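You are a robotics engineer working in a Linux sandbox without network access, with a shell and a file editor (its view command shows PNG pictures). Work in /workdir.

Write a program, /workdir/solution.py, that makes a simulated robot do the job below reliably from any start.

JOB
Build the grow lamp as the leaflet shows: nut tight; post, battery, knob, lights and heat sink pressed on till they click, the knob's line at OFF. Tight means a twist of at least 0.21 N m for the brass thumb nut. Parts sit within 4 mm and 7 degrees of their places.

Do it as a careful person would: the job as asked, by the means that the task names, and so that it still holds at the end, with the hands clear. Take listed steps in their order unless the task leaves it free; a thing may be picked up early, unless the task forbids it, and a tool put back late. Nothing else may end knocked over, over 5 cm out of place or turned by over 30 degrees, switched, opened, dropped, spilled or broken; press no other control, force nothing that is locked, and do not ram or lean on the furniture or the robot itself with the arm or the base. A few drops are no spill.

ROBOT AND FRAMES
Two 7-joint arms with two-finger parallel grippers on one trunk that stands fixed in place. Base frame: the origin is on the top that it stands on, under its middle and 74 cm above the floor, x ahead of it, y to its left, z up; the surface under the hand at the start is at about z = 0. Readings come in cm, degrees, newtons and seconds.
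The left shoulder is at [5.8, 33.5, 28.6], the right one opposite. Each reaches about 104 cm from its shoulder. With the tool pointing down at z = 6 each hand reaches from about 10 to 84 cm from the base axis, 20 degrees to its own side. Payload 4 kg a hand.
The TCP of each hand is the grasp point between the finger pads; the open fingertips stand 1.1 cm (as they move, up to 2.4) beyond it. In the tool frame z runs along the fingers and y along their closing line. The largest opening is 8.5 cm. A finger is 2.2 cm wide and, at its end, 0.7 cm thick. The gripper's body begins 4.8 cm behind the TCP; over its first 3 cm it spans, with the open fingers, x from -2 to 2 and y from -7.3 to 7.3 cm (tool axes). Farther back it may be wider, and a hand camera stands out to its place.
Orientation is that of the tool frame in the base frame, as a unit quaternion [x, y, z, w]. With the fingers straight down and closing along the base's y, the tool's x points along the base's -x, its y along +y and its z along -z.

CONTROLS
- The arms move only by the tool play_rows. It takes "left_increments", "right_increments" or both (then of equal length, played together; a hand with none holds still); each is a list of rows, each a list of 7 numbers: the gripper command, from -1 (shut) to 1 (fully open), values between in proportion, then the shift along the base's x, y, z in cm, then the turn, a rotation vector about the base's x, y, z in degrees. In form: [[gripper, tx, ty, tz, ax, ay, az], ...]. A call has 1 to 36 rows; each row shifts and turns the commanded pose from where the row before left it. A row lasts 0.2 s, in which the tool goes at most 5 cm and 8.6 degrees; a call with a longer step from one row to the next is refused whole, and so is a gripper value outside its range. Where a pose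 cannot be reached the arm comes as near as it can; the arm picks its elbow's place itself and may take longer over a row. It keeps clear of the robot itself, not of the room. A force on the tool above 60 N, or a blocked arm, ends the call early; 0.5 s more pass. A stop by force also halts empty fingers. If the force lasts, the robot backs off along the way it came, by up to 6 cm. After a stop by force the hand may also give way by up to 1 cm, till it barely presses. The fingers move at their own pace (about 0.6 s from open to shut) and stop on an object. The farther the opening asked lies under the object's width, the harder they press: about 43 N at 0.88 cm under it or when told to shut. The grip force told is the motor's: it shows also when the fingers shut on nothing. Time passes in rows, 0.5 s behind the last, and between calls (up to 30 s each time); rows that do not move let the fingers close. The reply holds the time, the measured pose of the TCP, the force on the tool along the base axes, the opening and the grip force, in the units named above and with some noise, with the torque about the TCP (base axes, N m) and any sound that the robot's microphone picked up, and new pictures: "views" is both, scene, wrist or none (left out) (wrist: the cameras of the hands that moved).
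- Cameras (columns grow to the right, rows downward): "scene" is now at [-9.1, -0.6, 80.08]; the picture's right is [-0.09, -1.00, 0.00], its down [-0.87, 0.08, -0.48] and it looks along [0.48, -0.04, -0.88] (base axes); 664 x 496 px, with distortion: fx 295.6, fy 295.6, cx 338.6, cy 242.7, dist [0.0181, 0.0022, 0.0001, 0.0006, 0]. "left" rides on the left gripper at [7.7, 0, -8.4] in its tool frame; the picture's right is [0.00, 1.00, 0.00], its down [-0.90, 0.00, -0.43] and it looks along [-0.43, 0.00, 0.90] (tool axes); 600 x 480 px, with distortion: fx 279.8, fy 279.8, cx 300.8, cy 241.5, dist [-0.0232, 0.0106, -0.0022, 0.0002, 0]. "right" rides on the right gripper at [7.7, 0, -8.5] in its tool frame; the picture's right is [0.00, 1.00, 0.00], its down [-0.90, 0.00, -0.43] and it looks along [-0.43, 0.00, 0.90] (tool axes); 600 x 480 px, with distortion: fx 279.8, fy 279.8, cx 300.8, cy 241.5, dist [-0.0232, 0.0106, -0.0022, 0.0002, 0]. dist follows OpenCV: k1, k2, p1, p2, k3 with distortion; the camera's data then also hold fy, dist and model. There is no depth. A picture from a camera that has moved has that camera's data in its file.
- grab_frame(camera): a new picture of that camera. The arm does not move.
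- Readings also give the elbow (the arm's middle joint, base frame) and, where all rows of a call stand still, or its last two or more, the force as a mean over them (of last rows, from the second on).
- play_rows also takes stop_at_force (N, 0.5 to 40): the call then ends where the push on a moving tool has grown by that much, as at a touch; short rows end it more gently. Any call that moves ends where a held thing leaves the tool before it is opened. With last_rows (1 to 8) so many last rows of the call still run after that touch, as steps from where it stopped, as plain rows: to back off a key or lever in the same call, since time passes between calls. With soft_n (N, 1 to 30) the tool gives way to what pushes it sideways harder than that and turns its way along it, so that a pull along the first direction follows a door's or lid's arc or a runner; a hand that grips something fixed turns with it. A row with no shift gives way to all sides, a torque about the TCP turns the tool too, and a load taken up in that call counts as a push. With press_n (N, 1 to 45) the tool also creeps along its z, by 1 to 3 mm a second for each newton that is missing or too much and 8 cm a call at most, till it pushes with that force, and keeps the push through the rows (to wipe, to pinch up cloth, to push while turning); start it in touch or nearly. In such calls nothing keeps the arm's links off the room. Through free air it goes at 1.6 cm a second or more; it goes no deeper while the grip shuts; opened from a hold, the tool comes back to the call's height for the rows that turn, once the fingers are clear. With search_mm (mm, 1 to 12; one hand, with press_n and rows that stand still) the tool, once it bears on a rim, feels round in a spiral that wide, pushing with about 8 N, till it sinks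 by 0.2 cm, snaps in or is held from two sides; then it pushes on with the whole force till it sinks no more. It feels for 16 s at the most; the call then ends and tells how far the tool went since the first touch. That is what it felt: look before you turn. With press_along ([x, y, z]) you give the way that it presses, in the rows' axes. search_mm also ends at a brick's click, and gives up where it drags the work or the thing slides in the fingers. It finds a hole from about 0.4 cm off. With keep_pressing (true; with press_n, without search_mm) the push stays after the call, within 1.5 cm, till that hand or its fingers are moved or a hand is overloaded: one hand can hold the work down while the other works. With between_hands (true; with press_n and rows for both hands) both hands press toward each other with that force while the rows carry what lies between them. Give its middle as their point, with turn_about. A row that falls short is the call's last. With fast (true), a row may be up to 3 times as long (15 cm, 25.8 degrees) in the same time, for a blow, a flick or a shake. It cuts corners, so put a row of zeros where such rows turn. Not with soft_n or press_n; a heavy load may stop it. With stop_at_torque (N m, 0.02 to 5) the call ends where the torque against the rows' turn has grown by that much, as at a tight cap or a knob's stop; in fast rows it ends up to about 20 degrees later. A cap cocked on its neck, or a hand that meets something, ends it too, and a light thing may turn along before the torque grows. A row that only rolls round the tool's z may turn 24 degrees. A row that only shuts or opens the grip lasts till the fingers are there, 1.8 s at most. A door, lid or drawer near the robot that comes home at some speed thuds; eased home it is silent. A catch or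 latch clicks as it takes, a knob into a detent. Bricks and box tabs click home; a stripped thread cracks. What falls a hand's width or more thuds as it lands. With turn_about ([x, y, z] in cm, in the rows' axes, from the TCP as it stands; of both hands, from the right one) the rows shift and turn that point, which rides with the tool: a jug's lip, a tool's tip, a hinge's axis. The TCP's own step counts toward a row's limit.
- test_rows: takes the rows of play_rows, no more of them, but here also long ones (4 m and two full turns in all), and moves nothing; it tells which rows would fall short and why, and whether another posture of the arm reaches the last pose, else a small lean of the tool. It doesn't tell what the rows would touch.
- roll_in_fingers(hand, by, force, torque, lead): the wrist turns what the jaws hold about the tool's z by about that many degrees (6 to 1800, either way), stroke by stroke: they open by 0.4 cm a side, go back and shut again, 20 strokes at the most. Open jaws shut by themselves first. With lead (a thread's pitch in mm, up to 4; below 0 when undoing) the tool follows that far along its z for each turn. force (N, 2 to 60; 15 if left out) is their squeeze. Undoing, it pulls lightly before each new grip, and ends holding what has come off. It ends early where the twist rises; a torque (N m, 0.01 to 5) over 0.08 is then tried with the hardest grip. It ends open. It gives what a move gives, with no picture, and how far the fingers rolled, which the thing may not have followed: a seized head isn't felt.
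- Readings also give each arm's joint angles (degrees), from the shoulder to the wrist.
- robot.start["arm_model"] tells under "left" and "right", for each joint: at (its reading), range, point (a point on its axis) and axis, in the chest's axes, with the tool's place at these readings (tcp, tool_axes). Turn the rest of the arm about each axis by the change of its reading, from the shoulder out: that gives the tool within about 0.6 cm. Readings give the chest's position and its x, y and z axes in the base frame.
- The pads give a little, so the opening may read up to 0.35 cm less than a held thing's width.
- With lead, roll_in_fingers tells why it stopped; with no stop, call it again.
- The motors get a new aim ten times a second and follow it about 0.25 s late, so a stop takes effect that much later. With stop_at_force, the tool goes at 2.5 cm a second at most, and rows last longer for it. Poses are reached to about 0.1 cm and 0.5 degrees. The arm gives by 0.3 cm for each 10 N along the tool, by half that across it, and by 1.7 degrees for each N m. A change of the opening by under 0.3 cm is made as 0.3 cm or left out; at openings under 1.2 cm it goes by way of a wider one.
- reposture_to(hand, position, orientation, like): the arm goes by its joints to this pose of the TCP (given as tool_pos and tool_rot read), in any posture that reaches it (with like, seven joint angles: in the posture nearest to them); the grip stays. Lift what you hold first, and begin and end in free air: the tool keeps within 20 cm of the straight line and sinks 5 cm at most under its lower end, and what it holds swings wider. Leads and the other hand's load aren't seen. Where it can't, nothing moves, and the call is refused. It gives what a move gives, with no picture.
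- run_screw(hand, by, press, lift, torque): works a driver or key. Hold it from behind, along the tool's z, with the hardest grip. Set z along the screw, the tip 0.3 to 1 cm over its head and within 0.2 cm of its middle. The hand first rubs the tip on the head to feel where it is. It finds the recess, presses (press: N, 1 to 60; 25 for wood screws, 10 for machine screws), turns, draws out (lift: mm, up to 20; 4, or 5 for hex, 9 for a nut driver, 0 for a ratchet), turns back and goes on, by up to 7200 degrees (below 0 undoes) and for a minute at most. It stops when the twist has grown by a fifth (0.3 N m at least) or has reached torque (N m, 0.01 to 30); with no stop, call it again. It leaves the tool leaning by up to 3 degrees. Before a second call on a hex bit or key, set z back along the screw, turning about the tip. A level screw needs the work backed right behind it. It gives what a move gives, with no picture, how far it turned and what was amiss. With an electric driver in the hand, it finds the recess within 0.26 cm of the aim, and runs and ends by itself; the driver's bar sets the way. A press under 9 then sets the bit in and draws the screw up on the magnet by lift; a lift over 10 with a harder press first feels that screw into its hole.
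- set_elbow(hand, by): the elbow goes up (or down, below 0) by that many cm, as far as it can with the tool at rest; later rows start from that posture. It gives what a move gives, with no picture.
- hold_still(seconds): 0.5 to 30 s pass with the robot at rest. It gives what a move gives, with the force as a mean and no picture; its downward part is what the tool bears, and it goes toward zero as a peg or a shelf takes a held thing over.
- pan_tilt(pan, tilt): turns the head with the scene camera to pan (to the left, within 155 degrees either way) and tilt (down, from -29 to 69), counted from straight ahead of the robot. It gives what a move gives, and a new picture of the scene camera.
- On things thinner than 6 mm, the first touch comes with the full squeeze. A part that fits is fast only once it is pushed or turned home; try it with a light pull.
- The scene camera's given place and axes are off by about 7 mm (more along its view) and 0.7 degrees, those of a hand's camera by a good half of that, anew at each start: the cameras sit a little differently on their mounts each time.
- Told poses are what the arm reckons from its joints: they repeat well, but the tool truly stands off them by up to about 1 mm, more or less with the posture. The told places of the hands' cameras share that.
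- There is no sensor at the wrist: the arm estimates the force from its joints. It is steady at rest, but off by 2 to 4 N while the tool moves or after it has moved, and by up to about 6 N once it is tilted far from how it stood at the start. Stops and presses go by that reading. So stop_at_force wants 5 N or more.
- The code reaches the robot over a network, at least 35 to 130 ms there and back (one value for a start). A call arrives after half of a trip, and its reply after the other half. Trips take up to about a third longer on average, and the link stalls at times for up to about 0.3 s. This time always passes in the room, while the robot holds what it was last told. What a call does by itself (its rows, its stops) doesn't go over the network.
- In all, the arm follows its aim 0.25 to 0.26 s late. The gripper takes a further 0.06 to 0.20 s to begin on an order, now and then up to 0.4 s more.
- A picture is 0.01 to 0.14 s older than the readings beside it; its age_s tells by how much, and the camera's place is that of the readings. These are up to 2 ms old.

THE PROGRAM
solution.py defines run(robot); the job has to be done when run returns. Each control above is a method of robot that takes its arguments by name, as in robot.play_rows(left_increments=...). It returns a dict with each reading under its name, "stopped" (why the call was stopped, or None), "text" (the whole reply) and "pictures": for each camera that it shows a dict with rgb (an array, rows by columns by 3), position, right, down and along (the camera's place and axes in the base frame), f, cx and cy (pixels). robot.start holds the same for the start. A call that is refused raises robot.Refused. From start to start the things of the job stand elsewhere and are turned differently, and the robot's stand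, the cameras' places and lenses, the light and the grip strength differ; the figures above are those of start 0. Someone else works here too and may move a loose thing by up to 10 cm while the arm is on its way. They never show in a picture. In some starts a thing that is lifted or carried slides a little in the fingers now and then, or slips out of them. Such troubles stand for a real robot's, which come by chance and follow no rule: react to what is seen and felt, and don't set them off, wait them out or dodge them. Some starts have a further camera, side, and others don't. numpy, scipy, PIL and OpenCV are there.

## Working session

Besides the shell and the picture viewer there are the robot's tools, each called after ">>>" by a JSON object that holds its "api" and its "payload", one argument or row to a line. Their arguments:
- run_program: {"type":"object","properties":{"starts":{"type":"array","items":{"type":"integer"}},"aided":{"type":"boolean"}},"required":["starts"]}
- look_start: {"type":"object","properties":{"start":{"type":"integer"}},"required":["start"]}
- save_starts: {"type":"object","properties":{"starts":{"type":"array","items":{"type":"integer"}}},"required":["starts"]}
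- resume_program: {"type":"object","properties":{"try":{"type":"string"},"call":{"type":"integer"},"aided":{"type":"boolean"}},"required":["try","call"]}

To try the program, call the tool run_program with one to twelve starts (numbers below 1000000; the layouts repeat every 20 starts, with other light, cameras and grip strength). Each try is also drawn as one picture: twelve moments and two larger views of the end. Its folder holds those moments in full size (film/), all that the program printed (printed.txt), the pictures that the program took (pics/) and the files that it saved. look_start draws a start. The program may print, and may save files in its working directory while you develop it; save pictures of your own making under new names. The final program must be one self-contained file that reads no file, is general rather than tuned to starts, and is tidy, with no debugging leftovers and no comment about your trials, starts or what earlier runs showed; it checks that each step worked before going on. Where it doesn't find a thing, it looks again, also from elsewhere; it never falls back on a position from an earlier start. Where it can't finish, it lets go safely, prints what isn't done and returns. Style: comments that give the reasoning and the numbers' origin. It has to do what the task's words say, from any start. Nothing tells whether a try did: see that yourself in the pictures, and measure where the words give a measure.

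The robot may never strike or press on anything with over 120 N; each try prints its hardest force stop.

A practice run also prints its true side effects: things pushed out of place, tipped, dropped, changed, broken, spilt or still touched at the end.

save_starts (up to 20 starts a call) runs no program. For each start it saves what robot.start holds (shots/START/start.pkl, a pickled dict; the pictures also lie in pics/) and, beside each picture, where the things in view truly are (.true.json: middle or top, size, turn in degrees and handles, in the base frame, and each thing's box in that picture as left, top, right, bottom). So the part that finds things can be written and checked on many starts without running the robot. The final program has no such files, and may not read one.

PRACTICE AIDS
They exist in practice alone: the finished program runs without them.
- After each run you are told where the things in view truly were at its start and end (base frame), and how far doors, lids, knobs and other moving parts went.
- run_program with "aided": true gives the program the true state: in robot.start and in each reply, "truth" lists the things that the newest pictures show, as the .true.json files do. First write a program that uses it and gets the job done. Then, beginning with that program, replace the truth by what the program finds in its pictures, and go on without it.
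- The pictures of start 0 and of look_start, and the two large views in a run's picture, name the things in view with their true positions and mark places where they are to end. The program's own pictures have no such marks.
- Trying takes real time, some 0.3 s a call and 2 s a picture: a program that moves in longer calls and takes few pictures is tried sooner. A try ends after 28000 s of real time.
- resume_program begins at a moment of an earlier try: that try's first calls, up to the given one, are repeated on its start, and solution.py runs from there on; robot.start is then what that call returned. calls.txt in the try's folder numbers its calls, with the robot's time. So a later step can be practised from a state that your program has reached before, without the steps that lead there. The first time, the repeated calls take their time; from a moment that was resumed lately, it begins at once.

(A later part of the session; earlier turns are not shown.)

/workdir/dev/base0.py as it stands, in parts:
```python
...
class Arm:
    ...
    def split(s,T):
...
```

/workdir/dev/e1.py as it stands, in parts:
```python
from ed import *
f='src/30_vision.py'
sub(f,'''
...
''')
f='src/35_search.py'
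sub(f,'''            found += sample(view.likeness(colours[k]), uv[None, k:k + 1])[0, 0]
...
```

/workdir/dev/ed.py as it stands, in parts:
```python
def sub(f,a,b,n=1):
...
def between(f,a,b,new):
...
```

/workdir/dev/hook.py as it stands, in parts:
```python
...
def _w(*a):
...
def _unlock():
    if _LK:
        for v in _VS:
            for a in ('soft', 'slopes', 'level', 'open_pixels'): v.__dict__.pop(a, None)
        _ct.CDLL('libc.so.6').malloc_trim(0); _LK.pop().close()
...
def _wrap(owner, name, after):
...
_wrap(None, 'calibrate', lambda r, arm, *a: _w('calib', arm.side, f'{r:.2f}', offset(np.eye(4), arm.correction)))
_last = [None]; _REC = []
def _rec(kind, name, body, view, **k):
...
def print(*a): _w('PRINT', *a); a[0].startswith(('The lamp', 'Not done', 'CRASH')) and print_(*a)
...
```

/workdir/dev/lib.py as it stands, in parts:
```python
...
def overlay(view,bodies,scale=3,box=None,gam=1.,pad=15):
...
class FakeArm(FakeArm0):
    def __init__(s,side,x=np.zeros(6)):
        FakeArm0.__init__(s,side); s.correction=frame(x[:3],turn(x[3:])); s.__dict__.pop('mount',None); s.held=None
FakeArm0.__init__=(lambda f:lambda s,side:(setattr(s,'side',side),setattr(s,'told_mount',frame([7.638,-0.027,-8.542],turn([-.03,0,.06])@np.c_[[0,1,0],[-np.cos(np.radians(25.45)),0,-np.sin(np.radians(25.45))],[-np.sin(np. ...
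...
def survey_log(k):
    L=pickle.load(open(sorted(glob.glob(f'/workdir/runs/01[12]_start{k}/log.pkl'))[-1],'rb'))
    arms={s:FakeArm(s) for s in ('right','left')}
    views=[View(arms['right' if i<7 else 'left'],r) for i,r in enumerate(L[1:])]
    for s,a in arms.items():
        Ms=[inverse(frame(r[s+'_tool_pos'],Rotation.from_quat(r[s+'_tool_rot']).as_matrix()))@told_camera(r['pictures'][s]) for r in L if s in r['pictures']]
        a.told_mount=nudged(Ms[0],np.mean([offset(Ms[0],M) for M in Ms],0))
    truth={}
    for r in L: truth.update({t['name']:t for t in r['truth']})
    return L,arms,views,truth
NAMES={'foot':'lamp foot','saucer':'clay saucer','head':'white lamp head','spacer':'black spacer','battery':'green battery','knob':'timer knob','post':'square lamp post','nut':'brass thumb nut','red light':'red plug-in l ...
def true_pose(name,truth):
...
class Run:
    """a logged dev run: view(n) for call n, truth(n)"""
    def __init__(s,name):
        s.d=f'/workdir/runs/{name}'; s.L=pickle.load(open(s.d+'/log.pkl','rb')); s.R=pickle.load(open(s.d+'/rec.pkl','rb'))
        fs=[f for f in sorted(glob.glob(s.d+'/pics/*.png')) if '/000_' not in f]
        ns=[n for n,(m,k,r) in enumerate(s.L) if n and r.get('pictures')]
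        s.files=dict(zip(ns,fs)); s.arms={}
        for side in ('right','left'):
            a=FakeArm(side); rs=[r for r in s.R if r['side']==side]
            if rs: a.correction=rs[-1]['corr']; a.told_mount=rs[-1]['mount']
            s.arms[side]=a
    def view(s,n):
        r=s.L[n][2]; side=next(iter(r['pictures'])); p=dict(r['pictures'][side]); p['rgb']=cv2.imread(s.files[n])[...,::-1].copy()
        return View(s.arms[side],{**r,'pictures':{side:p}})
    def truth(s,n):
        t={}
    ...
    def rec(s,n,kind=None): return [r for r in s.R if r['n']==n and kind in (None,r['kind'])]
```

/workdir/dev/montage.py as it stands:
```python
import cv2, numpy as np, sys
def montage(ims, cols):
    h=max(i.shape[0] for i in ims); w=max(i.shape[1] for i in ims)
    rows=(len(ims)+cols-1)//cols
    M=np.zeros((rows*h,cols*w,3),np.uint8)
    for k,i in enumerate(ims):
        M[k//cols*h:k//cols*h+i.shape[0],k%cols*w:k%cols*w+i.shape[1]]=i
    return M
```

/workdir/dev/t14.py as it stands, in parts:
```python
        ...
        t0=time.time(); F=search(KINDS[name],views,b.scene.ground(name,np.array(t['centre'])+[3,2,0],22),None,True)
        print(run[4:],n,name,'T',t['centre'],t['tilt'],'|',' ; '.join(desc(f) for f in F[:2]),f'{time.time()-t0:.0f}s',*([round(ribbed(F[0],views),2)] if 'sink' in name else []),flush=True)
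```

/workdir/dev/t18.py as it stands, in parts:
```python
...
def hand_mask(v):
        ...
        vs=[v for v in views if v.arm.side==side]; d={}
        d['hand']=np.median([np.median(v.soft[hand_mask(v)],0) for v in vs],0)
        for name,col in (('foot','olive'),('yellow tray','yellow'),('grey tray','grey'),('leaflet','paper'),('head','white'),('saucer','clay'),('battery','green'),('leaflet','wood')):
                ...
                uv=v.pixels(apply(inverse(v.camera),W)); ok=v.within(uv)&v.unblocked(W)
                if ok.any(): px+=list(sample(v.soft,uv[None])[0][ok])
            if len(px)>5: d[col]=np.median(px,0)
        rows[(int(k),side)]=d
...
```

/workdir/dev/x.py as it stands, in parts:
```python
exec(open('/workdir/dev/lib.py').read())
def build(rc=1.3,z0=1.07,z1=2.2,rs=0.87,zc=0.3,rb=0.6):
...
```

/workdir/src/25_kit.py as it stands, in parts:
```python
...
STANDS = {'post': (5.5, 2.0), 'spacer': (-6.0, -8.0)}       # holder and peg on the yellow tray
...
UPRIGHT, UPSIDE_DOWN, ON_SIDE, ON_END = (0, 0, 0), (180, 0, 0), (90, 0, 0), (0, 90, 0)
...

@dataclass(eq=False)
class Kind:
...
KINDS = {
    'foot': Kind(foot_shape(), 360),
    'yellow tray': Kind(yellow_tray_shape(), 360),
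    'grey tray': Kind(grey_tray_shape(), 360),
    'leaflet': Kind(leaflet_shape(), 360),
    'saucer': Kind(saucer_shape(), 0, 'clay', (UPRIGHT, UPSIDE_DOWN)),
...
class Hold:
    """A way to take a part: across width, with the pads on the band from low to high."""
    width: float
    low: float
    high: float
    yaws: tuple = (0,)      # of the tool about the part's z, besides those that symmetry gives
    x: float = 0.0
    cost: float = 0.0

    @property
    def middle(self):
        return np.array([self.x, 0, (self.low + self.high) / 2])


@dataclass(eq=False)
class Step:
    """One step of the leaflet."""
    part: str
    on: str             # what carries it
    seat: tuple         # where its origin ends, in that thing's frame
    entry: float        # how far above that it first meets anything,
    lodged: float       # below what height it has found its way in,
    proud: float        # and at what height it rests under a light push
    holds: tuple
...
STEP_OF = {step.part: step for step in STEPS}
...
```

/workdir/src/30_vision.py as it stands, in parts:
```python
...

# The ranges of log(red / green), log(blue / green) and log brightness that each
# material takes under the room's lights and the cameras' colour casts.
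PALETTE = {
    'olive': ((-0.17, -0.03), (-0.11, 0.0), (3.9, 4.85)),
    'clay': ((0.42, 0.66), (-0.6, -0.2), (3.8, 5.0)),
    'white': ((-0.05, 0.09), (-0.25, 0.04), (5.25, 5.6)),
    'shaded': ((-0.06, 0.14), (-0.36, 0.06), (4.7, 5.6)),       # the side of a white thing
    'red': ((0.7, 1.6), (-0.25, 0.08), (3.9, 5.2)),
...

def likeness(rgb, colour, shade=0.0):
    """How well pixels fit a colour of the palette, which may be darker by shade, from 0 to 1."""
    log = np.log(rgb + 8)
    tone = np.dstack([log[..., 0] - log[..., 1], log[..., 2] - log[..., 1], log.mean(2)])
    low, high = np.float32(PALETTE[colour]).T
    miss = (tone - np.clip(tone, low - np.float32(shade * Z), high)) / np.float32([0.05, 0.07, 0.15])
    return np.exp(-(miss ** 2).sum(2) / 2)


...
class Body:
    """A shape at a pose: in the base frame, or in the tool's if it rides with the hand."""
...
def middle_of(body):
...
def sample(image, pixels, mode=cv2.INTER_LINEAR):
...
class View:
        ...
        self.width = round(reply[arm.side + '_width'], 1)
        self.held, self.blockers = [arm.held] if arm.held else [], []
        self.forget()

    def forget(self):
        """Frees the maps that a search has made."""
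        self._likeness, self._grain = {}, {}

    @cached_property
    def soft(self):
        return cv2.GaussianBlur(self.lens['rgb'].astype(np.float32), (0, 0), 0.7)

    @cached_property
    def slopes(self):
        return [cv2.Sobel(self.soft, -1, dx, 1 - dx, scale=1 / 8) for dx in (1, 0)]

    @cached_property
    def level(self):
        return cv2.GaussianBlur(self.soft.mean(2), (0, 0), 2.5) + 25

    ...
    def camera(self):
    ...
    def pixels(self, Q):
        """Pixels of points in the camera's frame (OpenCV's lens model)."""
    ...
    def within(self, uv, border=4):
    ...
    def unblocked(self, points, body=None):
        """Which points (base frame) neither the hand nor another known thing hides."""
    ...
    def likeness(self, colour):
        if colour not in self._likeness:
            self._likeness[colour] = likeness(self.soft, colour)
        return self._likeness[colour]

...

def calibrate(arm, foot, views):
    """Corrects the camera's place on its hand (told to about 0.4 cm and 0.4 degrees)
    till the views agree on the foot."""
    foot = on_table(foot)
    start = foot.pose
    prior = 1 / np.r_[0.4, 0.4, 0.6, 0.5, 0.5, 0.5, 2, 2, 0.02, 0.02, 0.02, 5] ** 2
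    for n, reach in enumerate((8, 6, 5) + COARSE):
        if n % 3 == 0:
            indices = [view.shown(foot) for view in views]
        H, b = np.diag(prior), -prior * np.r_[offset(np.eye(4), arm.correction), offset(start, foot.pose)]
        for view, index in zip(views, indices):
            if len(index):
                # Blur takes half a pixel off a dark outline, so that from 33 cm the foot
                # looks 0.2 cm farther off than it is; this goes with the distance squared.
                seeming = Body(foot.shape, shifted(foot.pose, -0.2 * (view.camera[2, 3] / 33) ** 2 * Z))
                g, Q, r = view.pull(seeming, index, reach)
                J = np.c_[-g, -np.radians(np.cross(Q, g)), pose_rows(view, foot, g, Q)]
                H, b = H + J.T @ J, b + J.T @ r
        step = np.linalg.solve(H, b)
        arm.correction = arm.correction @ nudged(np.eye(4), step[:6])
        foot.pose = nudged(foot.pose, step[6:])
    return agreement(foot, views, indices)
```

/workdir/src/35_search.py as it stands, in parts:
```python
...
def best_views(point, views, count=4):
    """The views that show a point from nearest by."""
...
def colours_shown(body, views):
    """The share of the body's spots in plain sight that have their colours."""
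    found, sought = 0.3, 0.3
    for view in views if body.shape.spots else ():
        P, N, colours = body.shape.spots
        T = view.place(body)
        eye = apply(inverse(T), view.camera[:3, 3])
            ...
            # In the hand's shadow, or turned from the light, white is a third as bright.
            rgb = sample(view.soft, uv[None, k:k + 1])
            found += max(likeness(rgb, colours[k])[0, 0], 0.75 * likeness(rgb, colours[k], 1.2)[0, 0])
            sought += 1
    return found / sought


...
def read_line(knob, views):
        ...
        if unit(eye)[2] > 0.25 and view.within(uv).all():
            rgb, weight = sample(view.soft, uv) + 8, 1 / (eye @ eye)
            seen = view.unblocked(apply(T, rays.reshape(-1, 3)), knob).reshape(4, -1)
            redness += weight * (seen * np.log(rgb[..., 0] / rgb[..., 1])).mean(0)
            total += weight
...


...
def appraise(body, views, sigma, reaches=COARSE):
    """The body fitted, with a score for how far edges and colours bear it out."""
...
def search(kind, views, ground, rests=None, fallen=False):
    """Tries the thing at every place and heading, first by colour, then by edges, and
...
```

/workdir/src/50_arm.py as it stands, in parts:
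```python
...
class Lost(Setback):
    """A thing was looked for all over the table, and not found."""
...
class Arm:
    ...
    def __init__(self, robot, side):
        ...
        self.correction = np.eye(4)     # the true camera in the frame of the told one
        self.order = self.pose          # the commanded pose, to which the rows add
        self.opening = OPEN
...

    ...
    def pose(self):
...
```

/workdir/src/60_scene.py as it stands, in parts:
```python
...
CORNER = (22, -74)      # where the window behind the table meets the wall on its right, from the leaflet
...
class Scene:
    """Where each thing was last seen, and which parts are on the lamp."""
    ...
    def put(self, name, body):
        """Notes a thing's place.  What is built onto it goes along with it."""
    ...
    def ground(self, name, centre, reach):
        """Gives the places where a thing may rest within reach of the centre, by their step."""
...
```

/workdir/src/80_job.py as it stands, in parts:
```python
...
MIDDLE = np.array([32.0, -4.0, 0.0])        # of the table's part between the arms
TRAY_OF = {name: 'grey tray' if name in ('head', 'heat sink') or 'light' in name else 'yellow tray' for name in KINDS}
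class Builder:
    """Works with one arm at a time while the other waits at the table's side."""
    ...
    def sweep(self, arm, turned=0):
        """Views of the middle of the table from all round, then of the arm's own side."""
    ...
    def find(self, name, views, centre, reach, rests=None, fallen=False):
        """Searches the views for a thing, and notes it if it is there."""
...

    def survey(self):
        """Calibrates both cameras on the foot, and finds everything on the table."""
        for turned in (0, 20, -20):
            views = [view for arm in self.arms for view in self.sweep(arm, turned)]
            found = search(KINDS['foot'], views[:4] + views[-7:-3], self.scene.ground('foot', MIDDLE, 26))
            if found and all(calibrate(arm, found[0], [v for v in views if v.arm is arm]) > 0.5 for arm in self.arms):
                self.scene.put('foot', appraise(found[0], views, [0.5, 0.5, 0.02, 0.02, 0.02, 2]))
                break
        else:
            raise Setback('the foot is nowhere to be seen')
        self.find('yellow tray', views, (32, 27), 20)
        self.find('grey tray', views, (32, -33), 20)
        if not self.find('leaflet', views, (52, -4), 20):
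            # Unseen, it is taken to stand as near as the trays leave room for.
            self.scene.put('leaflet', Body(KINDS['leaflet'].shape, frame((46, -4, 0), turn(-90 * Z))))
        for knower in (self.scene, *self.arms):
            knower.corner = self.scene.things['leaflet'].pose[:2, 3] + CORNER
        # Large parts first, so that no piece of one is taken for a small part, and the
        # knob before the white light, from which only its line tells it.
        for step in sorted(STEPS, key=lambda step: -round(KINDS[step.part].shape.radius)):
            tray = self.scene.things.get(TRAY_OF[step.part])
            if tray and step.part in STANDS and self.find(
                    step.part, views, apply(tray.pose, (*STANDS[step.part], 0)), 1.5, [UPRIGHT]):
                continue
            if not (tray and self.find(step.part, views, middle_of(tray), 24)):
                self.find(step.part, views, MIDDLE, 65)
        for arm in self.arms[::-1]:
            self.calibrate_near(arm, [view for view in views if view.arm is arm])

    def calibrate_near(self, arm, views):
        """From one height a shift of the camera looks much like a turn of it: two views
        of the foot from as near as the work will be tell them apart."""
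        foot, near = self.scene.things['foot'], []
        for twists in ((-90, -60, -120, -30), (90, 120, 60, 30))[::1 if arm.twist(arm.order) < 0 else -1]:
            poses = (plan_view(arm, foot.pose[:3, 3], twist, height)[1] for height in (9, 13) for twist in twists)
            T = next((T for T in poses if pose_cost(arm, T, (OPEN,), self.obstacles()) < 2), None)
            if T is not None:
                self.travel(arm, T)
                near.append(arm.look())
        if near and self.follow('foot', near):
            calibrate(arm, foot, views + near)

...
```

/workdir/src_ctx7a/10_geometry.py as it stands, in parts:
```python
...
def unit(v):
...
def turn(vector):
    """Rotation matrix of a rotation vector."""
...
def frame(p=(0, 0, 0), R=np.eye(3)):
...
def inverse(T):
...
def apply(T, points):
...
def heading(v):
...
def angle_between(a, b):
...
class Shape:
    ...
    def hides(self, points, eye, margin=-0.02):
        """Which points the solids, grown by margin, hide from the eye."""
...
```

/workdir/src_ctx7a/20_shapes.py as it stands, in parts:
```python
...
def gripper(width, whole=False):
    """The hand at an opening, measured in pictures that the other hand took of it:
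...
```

```bash
cd /workdir; cp -r src src_ctx7b; cd dev; cat ed.py; python3 - <<'E'
from ed import *
sub('30_vision','''# The ranges of log(red / green), log(blue / green) and log brightness that each
# material takes under the room's lights and the cameras' colour casts.''','''# The ranges of log(red / green), log(blue / green) and log brightness that each
# material takes under the room's lights, in a camera that shows its own hand as HAND_GREY.
HAND_GREY = np.float32([48.0, 46.5, 48.0])''')
between('30_vision','def likeness(rgb','@dataclass','''def likeness(tones, colour, shade=0.0):
    """How well pixels fit a colour of the palette, which may be darker by shade, from 0 to 1."""
    low, high = np.float32(PALETTE[colour]).T
    miss = (tones - np.clip(tones, low - np.float32(shade * Z), high)) / np.float32([0.05, 0.07, 0.15])
    return np.exp(-(miss ** 2).sum(2) / 2)


''')
sub('30_vision','''    @cached_property
    def soft(self):
        return cv2.GaussianBlur(self.lens['rgb'].astype(np.float32), (0, 0), 0.7)
''','''    @property
    def soft(self):
        return cv2.GaussianBlur(self.lens['rgb'].astype(np.float32), (0, 0), 0.7)

    @cached_property
    def tones(self):
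        """The picture in the palette's terms, without its camera's cast and exposure."""
        raw = self.soft
        rgb = raw * self.arm.gains
        # A clipped channel tells only the least that it is: it is taken for the strongest.
        rgb += np.clip((raw - 245) / 8, 0, 1) * (rgb.max(2, keepdims=True) - rgb)
        log = np.log(np.minimum(rgb, 255) + 8)
        return np.dstack([log[..., 0] - log[..., 1], log[..., 2] - log[..., 1], log.mean(2)])
''')
sub('30_vision',"likeness(self.soft, colour)","likeness(self.tones, colour)")
sub('30_vision','''def calibrate(arm, foot, views):''','''def balance(arm, views):
    """Sets the camera's gains by its own hand, a grey card that every picture shows."""
    greys = [np.median(view.soft[view.open_pixels == 0], axis=0) for view in views]
    arm.gains = HAND_GREY / np.median(greys, axis=0)


def calibrate(arm, foot, views):''')
sub('35_search','''            rgb = sample(view.soft, uv[None, k:k + 1])
            found += max(likeness(rgb, colours[k])[0, 0], 0.75 * likeness(rgb, colours[k], 1.2)[0, 0])''','''            tone = sample(view.tones, uv[None, k:k + 1])
            found += max(likeness(tone, colours[k])[0, 0], 0.75 * likeness(tone, colours[k], 1.2)[0, 0])''')
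sub('35_search','''            rgb, weight = sample(view.soft, uv) + 8, 1 / (eye @ eye)
''','''            weight = 1 / (eye @ eye)
''')
sub('35_search',"(seen * np.log(rgb[..., 0] / rgb[..., 1])).mean(0)","(seen * sample(view.tones, uv)[..., 0]).mean(0)")
sub('50_arm','''        self.order = self.pose          # the commanded pose''','''        self.gains = np.ones(3, np.float32)     # for its red, green and blue
        self.order = self.pose          # the commanded pose''')
E
sed -i "s/s.__dict__.pop('mount',None); s.held=None/s.__dict__.pop('mount',None); s.held=None; s.gains=np.ones(3,np.float32)/" lib.py
python3 - <<'E'
import re
s=open('/workdir/dev/lib.py').read()
s=s.replace("""            s.arms[side]=a
""","""            s.arms[side]=a
        for a in s.arms.values():
            vs=[v for v in map(s.view,sorted(s.files)[:14]) if v.arm is a]
            if vs: balance(a,vs)
""").replace("    truth={}\n    for r in L:","    for a in arms.values(): balance(a,[v for v in views if v.arm is a])\n    truth={}\n    for r in L:")
open('/workdir/dev/lib.py','w').write(s)
s=open('/workdir/dev/hook.py').read()
s=s.replace("for a in ('soft', 'slopes'","for a in ('tones', 'slopes'")
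s=s.replace("_last = [None]","_wrap(None, 'balance', lambda r, arm, *a: _w('gains', arm.side, arm.gains))\n_last = [None]",1)
open('/workdir/dev/hook.py','w').write(s)
s=open('/workdir/dev/t18.py').read()
s=s.replace("d['hand']=np.median([np.median(v.soft[hand_mask(v)],0) for v in vs],0)","d['hand']=HAND_GREY/R.arms[side].gains")
s=s.replace("if ok.any(): px+=list(sample(v.soft,uv[None])[0][ok])","if ok.any(): px+=list(sample(v.tones,uv[None])[0][ok])").replace("d[col]=np.median(px,0)","d[col]=np.array(px)")
open('/workdir/dev/t18.py','w').write(s)
E
python3 t18.py; python3 - <<'E'
import pickle,numpy as np
from lib import PALETTE
np.set_printoptions(precision=3,suppress=True,linewidth=160)
rows=pickle.load(open('/tmp/tones.pkl','rb')); print(len(rows))
print(np.median([d['hand'] for d in rows.values()],0), rows[(36,'left')]['hand'])
for c in ('olive','yellow','grey','paper','white','clay','green','wood'):
    K=[k for k,d in rows.items() if c in d and k!=(36,'left')]
    A=np.array([np.median(rows[k][c],0) for k in K])
    print(c,len(K),'mean',A.mean(0),'sd',A.std(0),'min',A.min(0),'max',A.max(0),'36:',np.median(rows[(36,'left')][c],0),PALETTE[c])
E
```

```text
def sub(f,a,b,n=1):
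    f='/workdir/'+f; s=open(f).read(); assert s.count(a)>=1,(f,a); open(f,'w').write(s.replace(a,b,n))
def between(f,a,b,new):
    f='/workdir/'+f; s=open(f).read(); i=s.index(a); j=s.index(b,i+1) if b else len(s); open(f,'w').write(s[:i]+new+s[j:])
021_start39 name 'balance' is not defined
021_start38 name 'balance' is not defined
021_start37 name 'balance' is not defined
021_start36 name 'balance' is not defined
021_start35 name 'balance' is not defined
021_start34 name 'balance' is not defined
021_start33 name 'balance' is not defined
021_start32 name 'balance' is not defined
021_start31 name 'balance' is not defined
021_start30 name 'balance' is not defined
020_start29 name 'balance' is not defined
020_start28 name 'balance' is not defined
020_start26 name 'balance' is not defined
020_start23 name 'balance' is not defined
020_start19 name 'balance' is not defined
020_start18 name 'balance' is not defined
020_start17 name 'balance' is not defined
020_start16 name 'balance' is not defined
019_start7 name 'balance' is not defined
019_start5 name 'balance' is not defined
019_start2 name 'balance' is not defined
019_start15 name 'balance' is not defined
019_start14 name 'balance' is not defined
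019_start13 name 'balance' is not defined
019_start12 name 'balance' is not defined
019_start11 name 'balance' is not defined
019_start1 name 'balance' is not defined
019_start0 name 'balance' is not defined
018_start4 name 'balance' is not defined
018_start10 name 'balance' is not defined
015_start9 name 'balance' is not defined
015_start8 name 'balance' is not defined
015_start7 name 'balance' is not defined
015_start6 name 'balance' is not defined
015_start4 name 'balance' is not defined
015_start3 name 'balance' is not defined
015_start15 name 'balance' is not defined
015_start11 name 'balance' is not defined
015_start10 name 'balance' is not defined
015_start1 name 'balance' is not defined
0Traceback (most recent call last):
  File "<stdin>", line 2, in <module>
  File "/workdir/dev/ed.py", line 2, in sub
    f='/workdir/'+f; s=open(f).read(); assert s.count(a)>=1,(f,a); open(f,'w').write(s.replace(a,b,n))
                       ~~~~^^^
FileNotFoundError: [Errno 2] No such file or directory: '/workdir/30_vision'
numpy/_core/fromnumeric.py:3860: RuntimeWarning: Mean of empty slice.
  return _methods._mean(a, axis=axis, dtype=dtype,
numpy/_core/_methods.py:144: RuntimeWarning: invalid value encountered in scalar divide
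  ret = ret.dtype.type(ret / rcount)
Traceback (most recent call last):
  File "<stdin>", line 5, in <module>
KeyError: (36, 'left')
```

```bash
cd /workdir/dev; cat > ed.py <<'E'
def _p(f): return '/workdir/'+(f if '.' in f else f'src/{f}.py')
def sub(f,a,b,n=1):
    f=_p(f); s=open(f).read(); assert s.count(a)>=1,(f,a); open(f,'w').write(s.replace(a,b,n))
def between(f,a,b,new):
    f=_p(f); s=open(f).read(); i=s.index(a); j=s.index(b,i+1) if b else len(s); open(f,'w').write(s[:i]+new+s[j:])
E
python3 - <<'E'
from ed import *
sub('30_vision','''# The ranges of log(red / green), log(blue / green) and log brightness that each
# material takes under the room's lights and the cameras' colour casts.''','''# The ranges of log(red / green), log(blue / green) and log brightness that each
# material takes under the room's lights, in a camera that shows its own hand as HAND_GREY.
HAND_GREY = np.float32([48.0, 46.5, 48.0])''')
between('30_vision','def likeness(rgb','@dataclass','''def likeness(tones, colour, shade=0.0):
    """How well pixels fit a colour of the palette, which may be darker by shade, from 0 to 1."""
    low, high = np.float32(PALETTE[colour]).T
    miss = (tones - np.clip(tones, low - np.float32(shade * Z), high)) / np.float32([0.05, 0.07, 0.15])
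    return np.exp(-(miss ** 2).sum(2) / 2)


''')
sub('30_vision','''    @cached_property
    def soft(self):
        return cv2.GaussianBlur(self.lens['rgb'].astype(np.float32), (0, 0), 0.7)
''','''    @property
    def soft(self):
        return cv2.GaussianBlur(self.lens['rgb'].astype(np.float32), (0, 0), 0.7)

    @cached_property
    def tones(self):
        """The picture in the palette's terms, without its camera's cast and exposure."""
        raw = self.soft
        rgb = raw * self.arm.gains
        # A clipped channel tells only the least that it is: it is taken for the strongest.
        rgb += np.clip((raw - 245) / 8, 0, 1) * (rgb.max(2, keepdims=True) - rgb)
        log = np.log(np.minimum(rgb, 255) + 8)
        return np.dstack([log[..., 0] - log[..., 1], log[..., 2] - log[..., 1], log.mean(2)])
''')
sub('30_vision',"likeness(self.soft, colour)","likeness(self.tones, colour)")
sub('30_vision','''def calibrate(arm, foot, views):''','''def balance(arm, views):
    """Sets the camera's gains by its own hand, a grey card that every picture shows."""
    greys = [np.median(view.soft[view.open_pixels == 0], axis=0) for view in views]
    arm.gains = HAND_GREY / np.median(greys, axis=0)


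def calibrate(arm, foot, views):''')
sub('35_search','''            rgb = sample(view.soft, uv[None, k:k + 1])
            found += max(likeness(rgb, colours[k])[0, 0], 0.75 * likeness(rgb, colours[k], 1.2)[0, 0])''','''            tone = sample(view.tones, uv[None, k:k + 1])
            found += max(likeness(tone, colours[k])[0, 0], 0.75 * likeness(tone, colours[k], 1.2)[0, 0])''')
sub('35_search','''            rgb, weight = sample(view.soft, uv) + 8, 1 / (eye @ eye)
''','''            weight = 1 / (eye @ eye)
''')
sub('35_search',"(seen * np.log(rgb[..., 0] / rgb[..., 1])).mean(0)","(seen * sample(view.tones, uv)[..., 0]).mean(0)")
sub('50_arm','''        self.order = self.pose          # the commanded pose''','''        self.gains = np.ones(3, np.float32)     # for its red, green and blue
        self.order = self.pose          # the commanded pose''')
E
python3 t18.py; cat > t19.py <<'E'
import pickle,numpy as np
from lib import PALETTE
np.set_printoptions(precision=3,suppress=True,linewidth=200)
rows=pickle.load(open('/tmp/tones.pkl','rb')); print(len(rows))
print(np.median([d['hand'] for d in rows.values()],0), rows[(36,'left')]['hand'])
for c in ('olive','yellow','grey','paper','white','clay','green','wood'):
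    K=[k for k,d in rows.items() if c in d and k!=(36,'left')]
    A=np.array([np.median(rows[k][c],0) for k in K])
    print(c,len(K),'mean',A.mean(0),'sd',A.std(0),'min',A.min(0),'max',A.max(0),'36:',np.median(rows[(36,'left')][c],0),PALETTE[c])
E
python3 t19.py
```

```text
68
[55.838 53.873 54.579] [38.074 58.383 71.142]
olive 67 mean [-0.091 -0.035  4.385] sd [0.022 0.026 0.063] min [-0.176 -0.099  4.248] max [-0.031  0.045  4.542] 36: [-0.034  0.006  4.445] ((-0.17, -0.03), (-0.11, 0.0), (3.9, 4.85))
yellow 67 mean [ 0.134 -0.723  4.918] sd [0.022 0.028 0.056] min [ 0.046 -0.768  4.755] max [ 0.175 -0.642  5.045] 36: [ 0.205 -0.656  5.001] ((0.07, 0.22), (-0.85, -0.62), (4.6, 5.35))
grey 67 mean [-0.021  0.027  4.935] sd [0.021 0.023 0.06 ] min [-0.099 -0.037  4.79 ] max [0.023 0.089 5.083] 36: [0.045 0.05  4.993] ((-0.08, 0.04), (-0.04, 0.07), (4.8, 5.35))
paper 67 mean [ 0.022 -0.011  5.031] sd [0.025 0.026 0.085] min [-0.068 -0.071  4.792] max [0.069 0.057 5.167] 36: [0.093 0.022 5.097] ((-0.08, 0.1), (-0.1, 0.1), (4.4, 5.6))
white 59 mean [-0.004  0.011  5.381] sd [0.017 0.019 0.064] min [-0.055 -0.019  5.223] max [0.039 0.076 5.5  ] 36: [0.   0.   5.46] ((-0.05, 0.09), (-0.25, 0.04), (5.25, 5.6))
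clay 64 mean [ 0.525 -0.256  4.505] sd [0.022 0.026 0.073] min [ 0.439 -0.313  4.306] max [ 0.564 -0.184  4.751] 36: [ 0.581 -0.204  4.583] ((0.42, 0.66), (-0.6, -0.2), (3.8, 5.0))
green 67 mean [-0.662 -0.442  4.707] sd [0.032 0.027 0.05 ] min [-0.767 -0.494  4.568] max [-0.582 -0.366  4.804] 36: [-0.565 -0.399  4.78 ] ((-0.8, -0.28), (-0.78, -0.35), (4.0, 5.15))
wood 67 mean [ 0.197 -0.242  4.629] sd [0.021 0.024 0.076] min [ 0.112 -0.285  4.433] max [ 0.237 -0.168  4.788] 36: [ 0.258 -0.218  4.675] ((0.14, 0.4), (-0.6, -0.2), (4.3, 5.35))
```

```bash
cd /workdir/dev; cat > t20.py <<'E'
from lib import *
def hand_mask(v,m):
    h,w=480,600; vv,u=np.mgrid[3:h:6,3:w:6].reshape(2,-1)
    rays=np.c_[(u-v.lens['cx'])/v.lens['f'],(vv-v.lens['cy'])/v.lens['fy'],np.ones(len(u))]; T=v.arm.mount
    k=gripper(v.width).hides(apply(T,30*rays),T[:3,3],m); return vv[k],u[k]
rows={}
runs=[os.path.basename(d) for d in sorted(glob.glob('/workdir/runs/01[5-9]*')+glob.glob('/workdir/runs/02*')) if os.path.exists(d+'/rec.pkl')]
seen=set()
for run in runs[::-1]:
    k=run.split('start')[1]
    if k in seen: continue
    try: R=Run(run); ns=sorted(R.files)[:14]; tr=R.truth(ns[-1]); views=[R.view(n) for n in ns]; true_pose('foot',tr)
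    except Exception as e: print(run,e); continue
    seen.add(k)
    for side in ('right','left'):
        vs=[v for v in views if v.arm.side==side]; d={}; S=[v.soft for v in vs]
        d['in']=np.vstack([s[hand_mask(v,-.3)] for s,v in zip(S,vs)]); d['out']=np.vstack([s[hand_mask(v,.3)] for s,v in zip(S,vs)])
        d['low']=np.vstack([s[455::4,220:380:4].reshape(-1,3) for s in S])
        for name,col in (('foot','olive'),('yellow tray','yellow'),('grey tray','grey'),('leaflet','paper'),('saucer','clay'),('battery','green'),('leaflet','wood')):
            if NAMES[name] not in tr: continue
            F=true_pose(name,tr); P,N,C=KINDS[name].shape.spots; px=[]
            for v,s in zip(vs,S):
                kk=(C==col)&((unit(v.camera[:3,3]-apply(F,P))*(N@F[:3,:3].T)).sum(1)>.3); W=apply(F,P[kk])
                if not len(W): continue
                uv=v.pixels(apply(inverse(v.camera),W)); ok=v.within(uv)&v.unblocked(W)
                if ok.any(): px+=list(sample(s,uv[None])[0][ok])
            if len(px)>5: d[col]=np.array(px)
        rows[(int(k),side)]=d
pickle.dump(rows,open('/tmp/tones2.pkl','wb'))
E
python3 t20.py; python3 - <<'E'
import pickle,numpy as np
np.set_printoptions(precision=3,suppress=True,linewidth=200)
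rows=pickle.load(open('/tmp/tones2.pkl','rb'))
def tone(c,o): l=np.log(c+o); return np.median(np.c_[l[:,0]-l[:,1],l[:,2]-l[:,1],l.mean(1)],0)
for o in (0,8,16):
  for ref in (None,'in','out','low','olive'):
    res=[];r36=[]
    for c in ('yellow','grey','paper','clay','green','wood'):
        K=[k for k,d in rows.items() if c in d and k!=(36,'left')]
        f=lambda k: tone(rows[k][c],o)-(tone(rows[k][ref],o) if ref else 0)
        A=np.array([f(k) for k in K]); res.append(A.std(0)); r36.append(f((36,'left'))-A.mean(0))
    print(o,ref,np.mean(res,0),'36',np.mean(r36,0), np.mean([tone(d[ref],o) for k,d in rows.items() if k!=(36,'left')],0) if ref else '')
E
```

```text
0 None [0.03  0.026 0.095] 36 [-0.397  0.225  0.067] 
0 in [0.014 0.013 0.056] 36 [ 0.084 -0.016  0.033] [0.014 0.041 3.859]
0 out [0.014 0.012 0.063] 36 [ 0.068 -0.012  0.028] [0.021 0.029 4.067]
0 low [0.026 0.036 0.23 ] 36 [ 0.093 -0.021  0.169] [0.034 0.024 3.905]
0 olive [0.015 0.013 0.076] 36 [ 0.011 -0.001  0.005] [-0.089 -0.054  4.413]
8 None [0.028 0.024 0.089] 36 [-0.373  0.209  0.062] 
8 in [0.012 0.01  0.05 ] 36 [ 0.035 -0.008  0.028] [0.012 0.035 4.016]
8 out [0.011 0.01  0.056] 36 [ 0.029 -0.006  0.025] [0.018 0.026 4.197]
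8 low [0.023 0.032 0.204] 36 [ 0.043 -0.015  0.148] [0.03  0.02  4.059]
8 olive [0.013 0.011 0.069] 36 [-0.002 -0.001  0.003] [-0.08  -0.049  4.506]
16 None [0.026 0.022 0.084] 36 [-0.351  0.195  0.058] 
16 in [0.01  0.009 0.047] 36 [ 0.004 -0.001  0.026] [0.011 0.031 4.151]
16 out [0.009 0.009 0.052] 36 [0.003 0.    0.024] [0.016 0.023 4.312]
16 low [0.021 0.029 0.184] 36 [ 0.01  -0.009  0.132] [0.026 0.017 4.191]
16 olive [0.011 0.01  0.064] 36 [-0.011 -0.     0.002] [-0.073 -0.045  4.591]
```

```bash
cd /workdir/dev; python3 - <<'E'
from ed import *
sub('30_vision','''        rgb = raw * self.arm.gains
''','''        rgb = (raw + TOE) * self.arm.gains - TOE
''')
sub('30_vision',"np.log(np.minimum(rgb, 255) + 8)","np.log(np.clip(rgb, 0, 255) + 8)")
sub('30_vision','''    greys = [np.median(view.soft[view.open_pixels == 0], axis=0) for view in views]
    arm.gains = HAND_GREY / np.median(greys, axis=0)
''','''    logs = np.log(np.vstack([view.soft[view.open_pixels == 0] for view in views]) + TOE)
    level = logs.mean(1, keepdims=True)
    arm.gains = (HAND_GREY + TOE) / np.exp(np.median(logs - level, axis=0) + np.median(level))
''')
sub('30_vision','''HAND_GREY = np.float32([48.0, 46.5, 48.0])''','''HAND_GREY = np.float32([55.5, 54.4, 56.0])
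TOE = 14        # with this added, sRGB values are a plain power of the light''')
sub('dev/t18.py',"HAND_GREY/R.arms[side].gains","(HAND_GREY+14)/R.arms[side].gains-14")
E
python3 t18.py; python3 t19.py
```

```text
68
[56.276 55.636 57.667] [40.289 63.135 82.456]
olive 67 mean [-0.079 -0.052  4.483] sd [0.013 0.011 0.055] min [-0.111 -0.073  4.351] max [-0.051 -0.025  4.612] 36: [-0.058 -0.051  4.5  ] ((-0.17, -0.03), (-0.11, 0.0), (3.9, 4.85))
yellow 67 mean [ 0.149 -0.747  5.022] sd [0.007 0.012 0.041] min [ 0.133 -0.773  4.93 ] max [ 0.164 -0.72   5.121] 36: [ 0.145 -0.724  5.052] ((0.07, 0.22), (-0.85, -0.62), (4.6, 5.35))
grey 67 mean [-0.008  0.01   5.039] sd [0.006 0.005 0.039] min [-0.022 -0.003  4.96 ] max [0.006 0.019 5.178] 36: [-0.005  0.003  5.051] ((-0.08, 0.04), (-0.04, 0.07), (4.8, 5.35))
paper 67 mean [ 0.036 -0.028  5.136] sd [0.011 0.011 0.074] min [ 0.011 -0.052  4.887] max [ 0.061 -0.001  5.283] 36: [ 0.037 -0.025  5.156] ((-0.08, 0.1), (-0.1, 0.1), (4.4, 5.6))
white 59 mean [0.004 0.    5.483] sd [0.004 0.004 0.044] min [-0.005 -0.007  5.369] max [0.015 0.011 5.572] 36: [0.    0.    5.491] ((-0.05, 0.09), (-0.25, 0.04), (5.25, 5.6))
clay 64 mean [ 0.544 -0.277  4.606] sd [0.01  0.008 0.066] min [ 0.521 -0.3    4.44 ] max [ 0.568 -0.26   4.814] 36: [ 0.541 -0.278  4.627] ((0.42, 0.66), (-0.6, -0.2), (3.8, 5.0))
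green 67 mean [-0.655 -0.463  4.809] sd [0.022 0.011 0.04 ] min [-0.722 -0.488  4.721] max [-0.605 -0.439  4.902] 36: [-0.602 -0.458  4.842] ((-0.8, -0.28), (-0.78, -0.35), (4.0, 5.15))
wood 67 mean [ 0.212 -0.262  4.73 ] sd [0.007 0.01  0.064] min [ 0.191 -0.292  4.599] max [ 0.226 -0.234  4.877] 36: [ 0.219 -0.281  4.725] ((0.14, 0.4), (-0.6, -0.2), (4.3, 5.35))
```

```bash
cd /workdir/dev; python3 - <<'E'
from ed import *
sub('30_vision',"[55.5, 54.4, 56.0]","[56, 55.5, 57.5]")
between('80_job','    def survey(self):','    def calibrate_near','''    def survey(self):
        """Calibrates both cameras, and finds everything on the table."""
        missing = set(KINDS)
        for turned in (0, 20, -20):
            views = [view for arm in self.arms for view in self.sweep(arm, turned)]
            if 'foot' not in missing or self.find_foot(views):
                missing = self.take_stock(views, missing - {'foot'})
            if not missing:
                break
        for name in ('foot', 'post'):       # the hands must not go low among unseen tall things
            if name in missing:
                raise Lost(f'the {name} is nowhere to be seen')
        for arm in self.arms[::-1]:
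            self.calibrate_near(arm, [view for view in views if view.arm is arm])

    def find_foot(self, views):
        """Finds the foot, and by it the cameras' true places."""
        sweeps = {arm: [view for view in views if view.arm is arm] for arm in self.arms}
        for arm in self.arms:
            balance(arm, sweeps[arm])
        found = search(KINDS['foot'], [view for sweep in sweeps.values() for view in sweep[:4]],
                       self.scene.ground('foot', MIDDLE, 26))
        if found and all(calibrate(arm, found[0], sweeps[arm]) > 0.5 for arm in self.arms):
            self.scene.put('foot', appraise(found[0], views, [0.5, 0.5, 0.02, 0.02, 0.02, 2]))
        return 'foot' in self.scene.things

    def take_stock(self, views, sought):
        """Searches the views for those things.  Gives the ones that are missing still."""
        missing = {name for name, centre in (('yellow tray', (32, 27)), ('grey tray', (32, -33)), ('leaflet', (52, -4)))
                   if name in sought and not self.find(name, views, centre, 20)}
        if 'leaflet' in missing:        # it is taken to stand as near as the trays leave room for
            self.scene.put('leaflet', Body(KINDS['leaflet'].shape, frame((46, -4, 0), turn(-90 * Z))))
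        for knower in (self.scene, *self.arms):
            knower.corner = self.scene.things['leaflet'].pose[:2, 3] + CORNER
        # Large parts first, so that no piece of one is taken for a small part, and the
        # knob before the white light, from which only its line tells it.
        for name in sorted(STEP_OF, key=lambda name: -round(KINDS[name].shape.radius)):
            tray, places = self.scene.things.get(TRAY_OF[name]), []
            if tray and name in STANDS:
                places.append((apply(tray.pose, (*STANDS[name], 0)), 1.5, [UPRIGHT]))
            if tray:
                places.append((middle_of(tray), 24))
            if name in sought and not any(self.find(name, views, *place) for place in places + [(MIDDLE, 65)]):
                missing.add(name)
        return missing

''')
E
cat > t21.py <<'E'
"""t21.py RUN... : the whole offline survey on logged pictures, against the truth"""
from lib import *
import time
for name in sys.argv[1:]:
    t0=time.time(); r=Run(name); ns=sorted(r.files)[:14]; views=[r.view(n) for n in ns]; truth=r.truth(ns[-1])
    b=Builder.__new__(Builder); b.scene=Scene(); b.arms=list(r.arms.values())
    for a in b.arms: a.held=None; a.correction=np.eye(4)
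    ok=b.find_foot(views); miss=b.take_stock(views,set(KINDS)-{'foot'}) if ok else 'FOOT'
    out=[]
    for n,body in b.scene.things.items():
        t=truth.get(NAMES[n])
        if not t: continue
        e=np.linalg.norm((middle_of(body)-t['centre'])[:2]) if n!='leaflet' else np.linalg.norm((body.pose-true_pose(n,truth))[:2,3])
        out.append(f"{n[:5]} {body.score:.2f}"[:].replace(' 0.','.')+(f'!!{e:.1f}' if e>(.35 if n in STEP_OF else 1) else '')+(f'~{angle_between(body.pose[:3,2],Z):.0f}' if body.pose[2,2]<.95 else ''))
    print(name,miss or '',' '.join(out),f'{time.time()-t0:.0f}s',flush=True)
E
(python3 t21.py 021_start36 021_start30 021_start31 021_start32 021_start33 021_start34 019_start15 018_start4 > /tmp/a.txt 2>&1 &  python3 t21.py 021_start35 021_start37 021_start38 021_start39 020_start16 020_start17 020_start18 020_start19 > /tmp/b.txt 2>&1; wait); cat /tmp/a.txt /tmp/b.txt
```

```text
021_start36  foot.70 yello.00 grey .00 leafl.00!!5.0 head.00 post.00 heat .00 sauce.00 batte.00 knob.00 nut.00 red l.00 blue .00 white.00 space.00 44s
021_start30  foot.71 yello.00 grey .00 leafl.00 head.00 post.00 heat .00 sauce.00 batte.00 knob.00 nut.00 red l.00 blue .00 white.00 space.00 43s
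021_start31  foot.74 yello.00 grey .00 leafl.00 head.00 post.00 heat .00 sauce.00 batte.00 knob.00 nut.00 red l.00 blue .00 white.00 space.00 47s
021_start32  foot.68 yello.00 grey .00 leafl.00 head.00 post.00 heat .00 sauce.00 batte.00 knob.00 nut.00 red l.00 blue .00 white.00 space.00 57s
021_start33  foot.73 yello.00 grey .00 leafl.00 head.00 post.00 heat .00 sauce.00 batte.00 knob.00 nut.00 red l.00 blue .00 white.00 space.00 47s
021_start34  foot.74 yello.00 grey .00 leafl.00 head.00 post.00 heat .00 sauce.00 batte.00 knob.00 nut.00 red l.00 blue .00 white.00 space.00 47s
019_start15  foot.71 yello.00 grey .00 leafl.00 head.00 post.00 heat .00 sauce.00 batte.00 knob.00 nut.00 red l.00 blue .00 white.00~90 space.00 46s
018_start4  foot.68 yello.00 grey .00 leafl.00!!4.4 head.00 post.00 heat .00 sauce.00 batte.00 knob.00 nut.00 red l.00~90 blue .00 white.00 space.00 46s
021_start35  foot.68 yello.00 grey .00 leafl.00 head.00 post.00 heat .00 sauce.00 batte.00 knob.00 nut.00 red l.00 blue .00 white.00~90 space.00 42s
021_start37  foot.68 yello.00 grey .00 leafl.00 head.00 post.00 heat .00 sauce.00 batte.00 knob.00 nut.00 red l.00 blue .00 white.00 space.00 43s
021_start38  foot.73 yello.00 grey .00 leafl.00 head.00 post.00 heat .00 sauce.00 batte.00 knob.00 nut.00 red l.00 blue .00 white.00 space.00 45s
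021_start39  foot.68 yello.00 grey .00 leafl.00!!4.4 head.00 post.00 heat .00 sauce.00 batte.00 knob.00 nut.00 red l.00 blue .00 white.00 space.00 49s
020_start16  foot.69 yello.00 grey .00 leafl.00 head.00 post.00 heat .00 sauce.00 batte.00 knob.00 nut.00 red l.00 blue .00 white.00 space.00 47s
020_start17  foot.70 yello.00 grey .00 leafl.00 head.00 post.00 heat .00 sauce.00 batte.00 knob.00 nut.00 red l.00 blue .00 white.00 space.00 47s
020_start18  foot.70 yello.00 grey .00 leafl.00 head.00 post.00 heat .00 sauce.00 batte.00 knob.00 nut.00 red l.00 blue .00 white.00 space.00 48s
020_start19  foot.72 yello.00 grey .00 leafl.00!!5.6 head.00 post.00 heat .00 sauce.00 batte.00 knob.00 nut.00 red l.00 blue .00 white.00 space.00 47s
```

```bash
cd /workdir/dev; cat > t22.py <<'E'
from lib import *
ims=[]
for name in sys.argv[1:]:
    r=Run(name); ns=sorted(r.files)[:14]; views=[r.view(n) for n in ns]; truth=r.truth(ns[-1]); sc=Scene()
    F=search(KINDS['leaflet'],views,sc.ground('leaflet',(52,-4),20)); T=true_pose('leaflet',truth)
    near=best_views(middle_of(F[0]),views)
    tb=appraise(Body(F[0].shape,T),near,[1.2,1.2,.1,.3,.3,8])
    print(name,T[:3,3],round(heading(T[:3,0])),'true fit',tb.pose[:3,3],round(tb.score,2),[(f.pose[:3,3].round(1).tolist(),round(heading(f.pose[:3,0])),round(f.score,2)) for f in F])
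    ims.append(np.hstack([cv2.resize(overlay(v,F[:1],1,box=[0,0,600,480]),(330,264)) for v in near]))
cv2.imwrite('../view/a.png',np.vstack(ims))
E
python3 t22.py 021_start36 018_start4 021_start39 020_start19
```

```text
021_start36 [45.85 -7.    0.  ] -90 true fit [45.79 -7.04  0.4 ] 0.92 [([46.0, -1.9, 0.1], -90, np.float64(0.71)), ([46.6, -6.1, -0.4], -92, np.float64(0.54)), ([45.3, 3.6, 0.4], -88, np.float64(0.47))]
018_start4 [45.85 -2.    0.  ] -90 true fit [45.84 -1.92  0.44] 0.86 [([46.7, -1.6, -0.4], -88, np.float64(0.57)), ([45.8, 8.5, -0.1], -90, np.float64(0.5)), ([46.3, -5.9, -0.0], -91, np.float64(0.47))]
021_start39 [45.85 -2.    0.  ] -90 true fit [45.85 -2.15  0.37] 0.87 [([46.3, -1.4, -0.3], -92, np.float64(0.72)), ([45.9, -7.1, 0.2], -90, np.float64(0.69)), ([45.9, 8.8, 0.3], -90, np.float64(0.68))]
020_start19 [45.85 -2.    0.  ] -90 true fit [45.86 -2.17  0.32] 0.91 [([46.0, -7.6, 0.1], -90, np.float64(0.72)), ([46.3, -2.2, 0.1], -92, np.float64(0.64)), ([45.6, 8.4, 0.0], -89, np.float64(0.43))]
```

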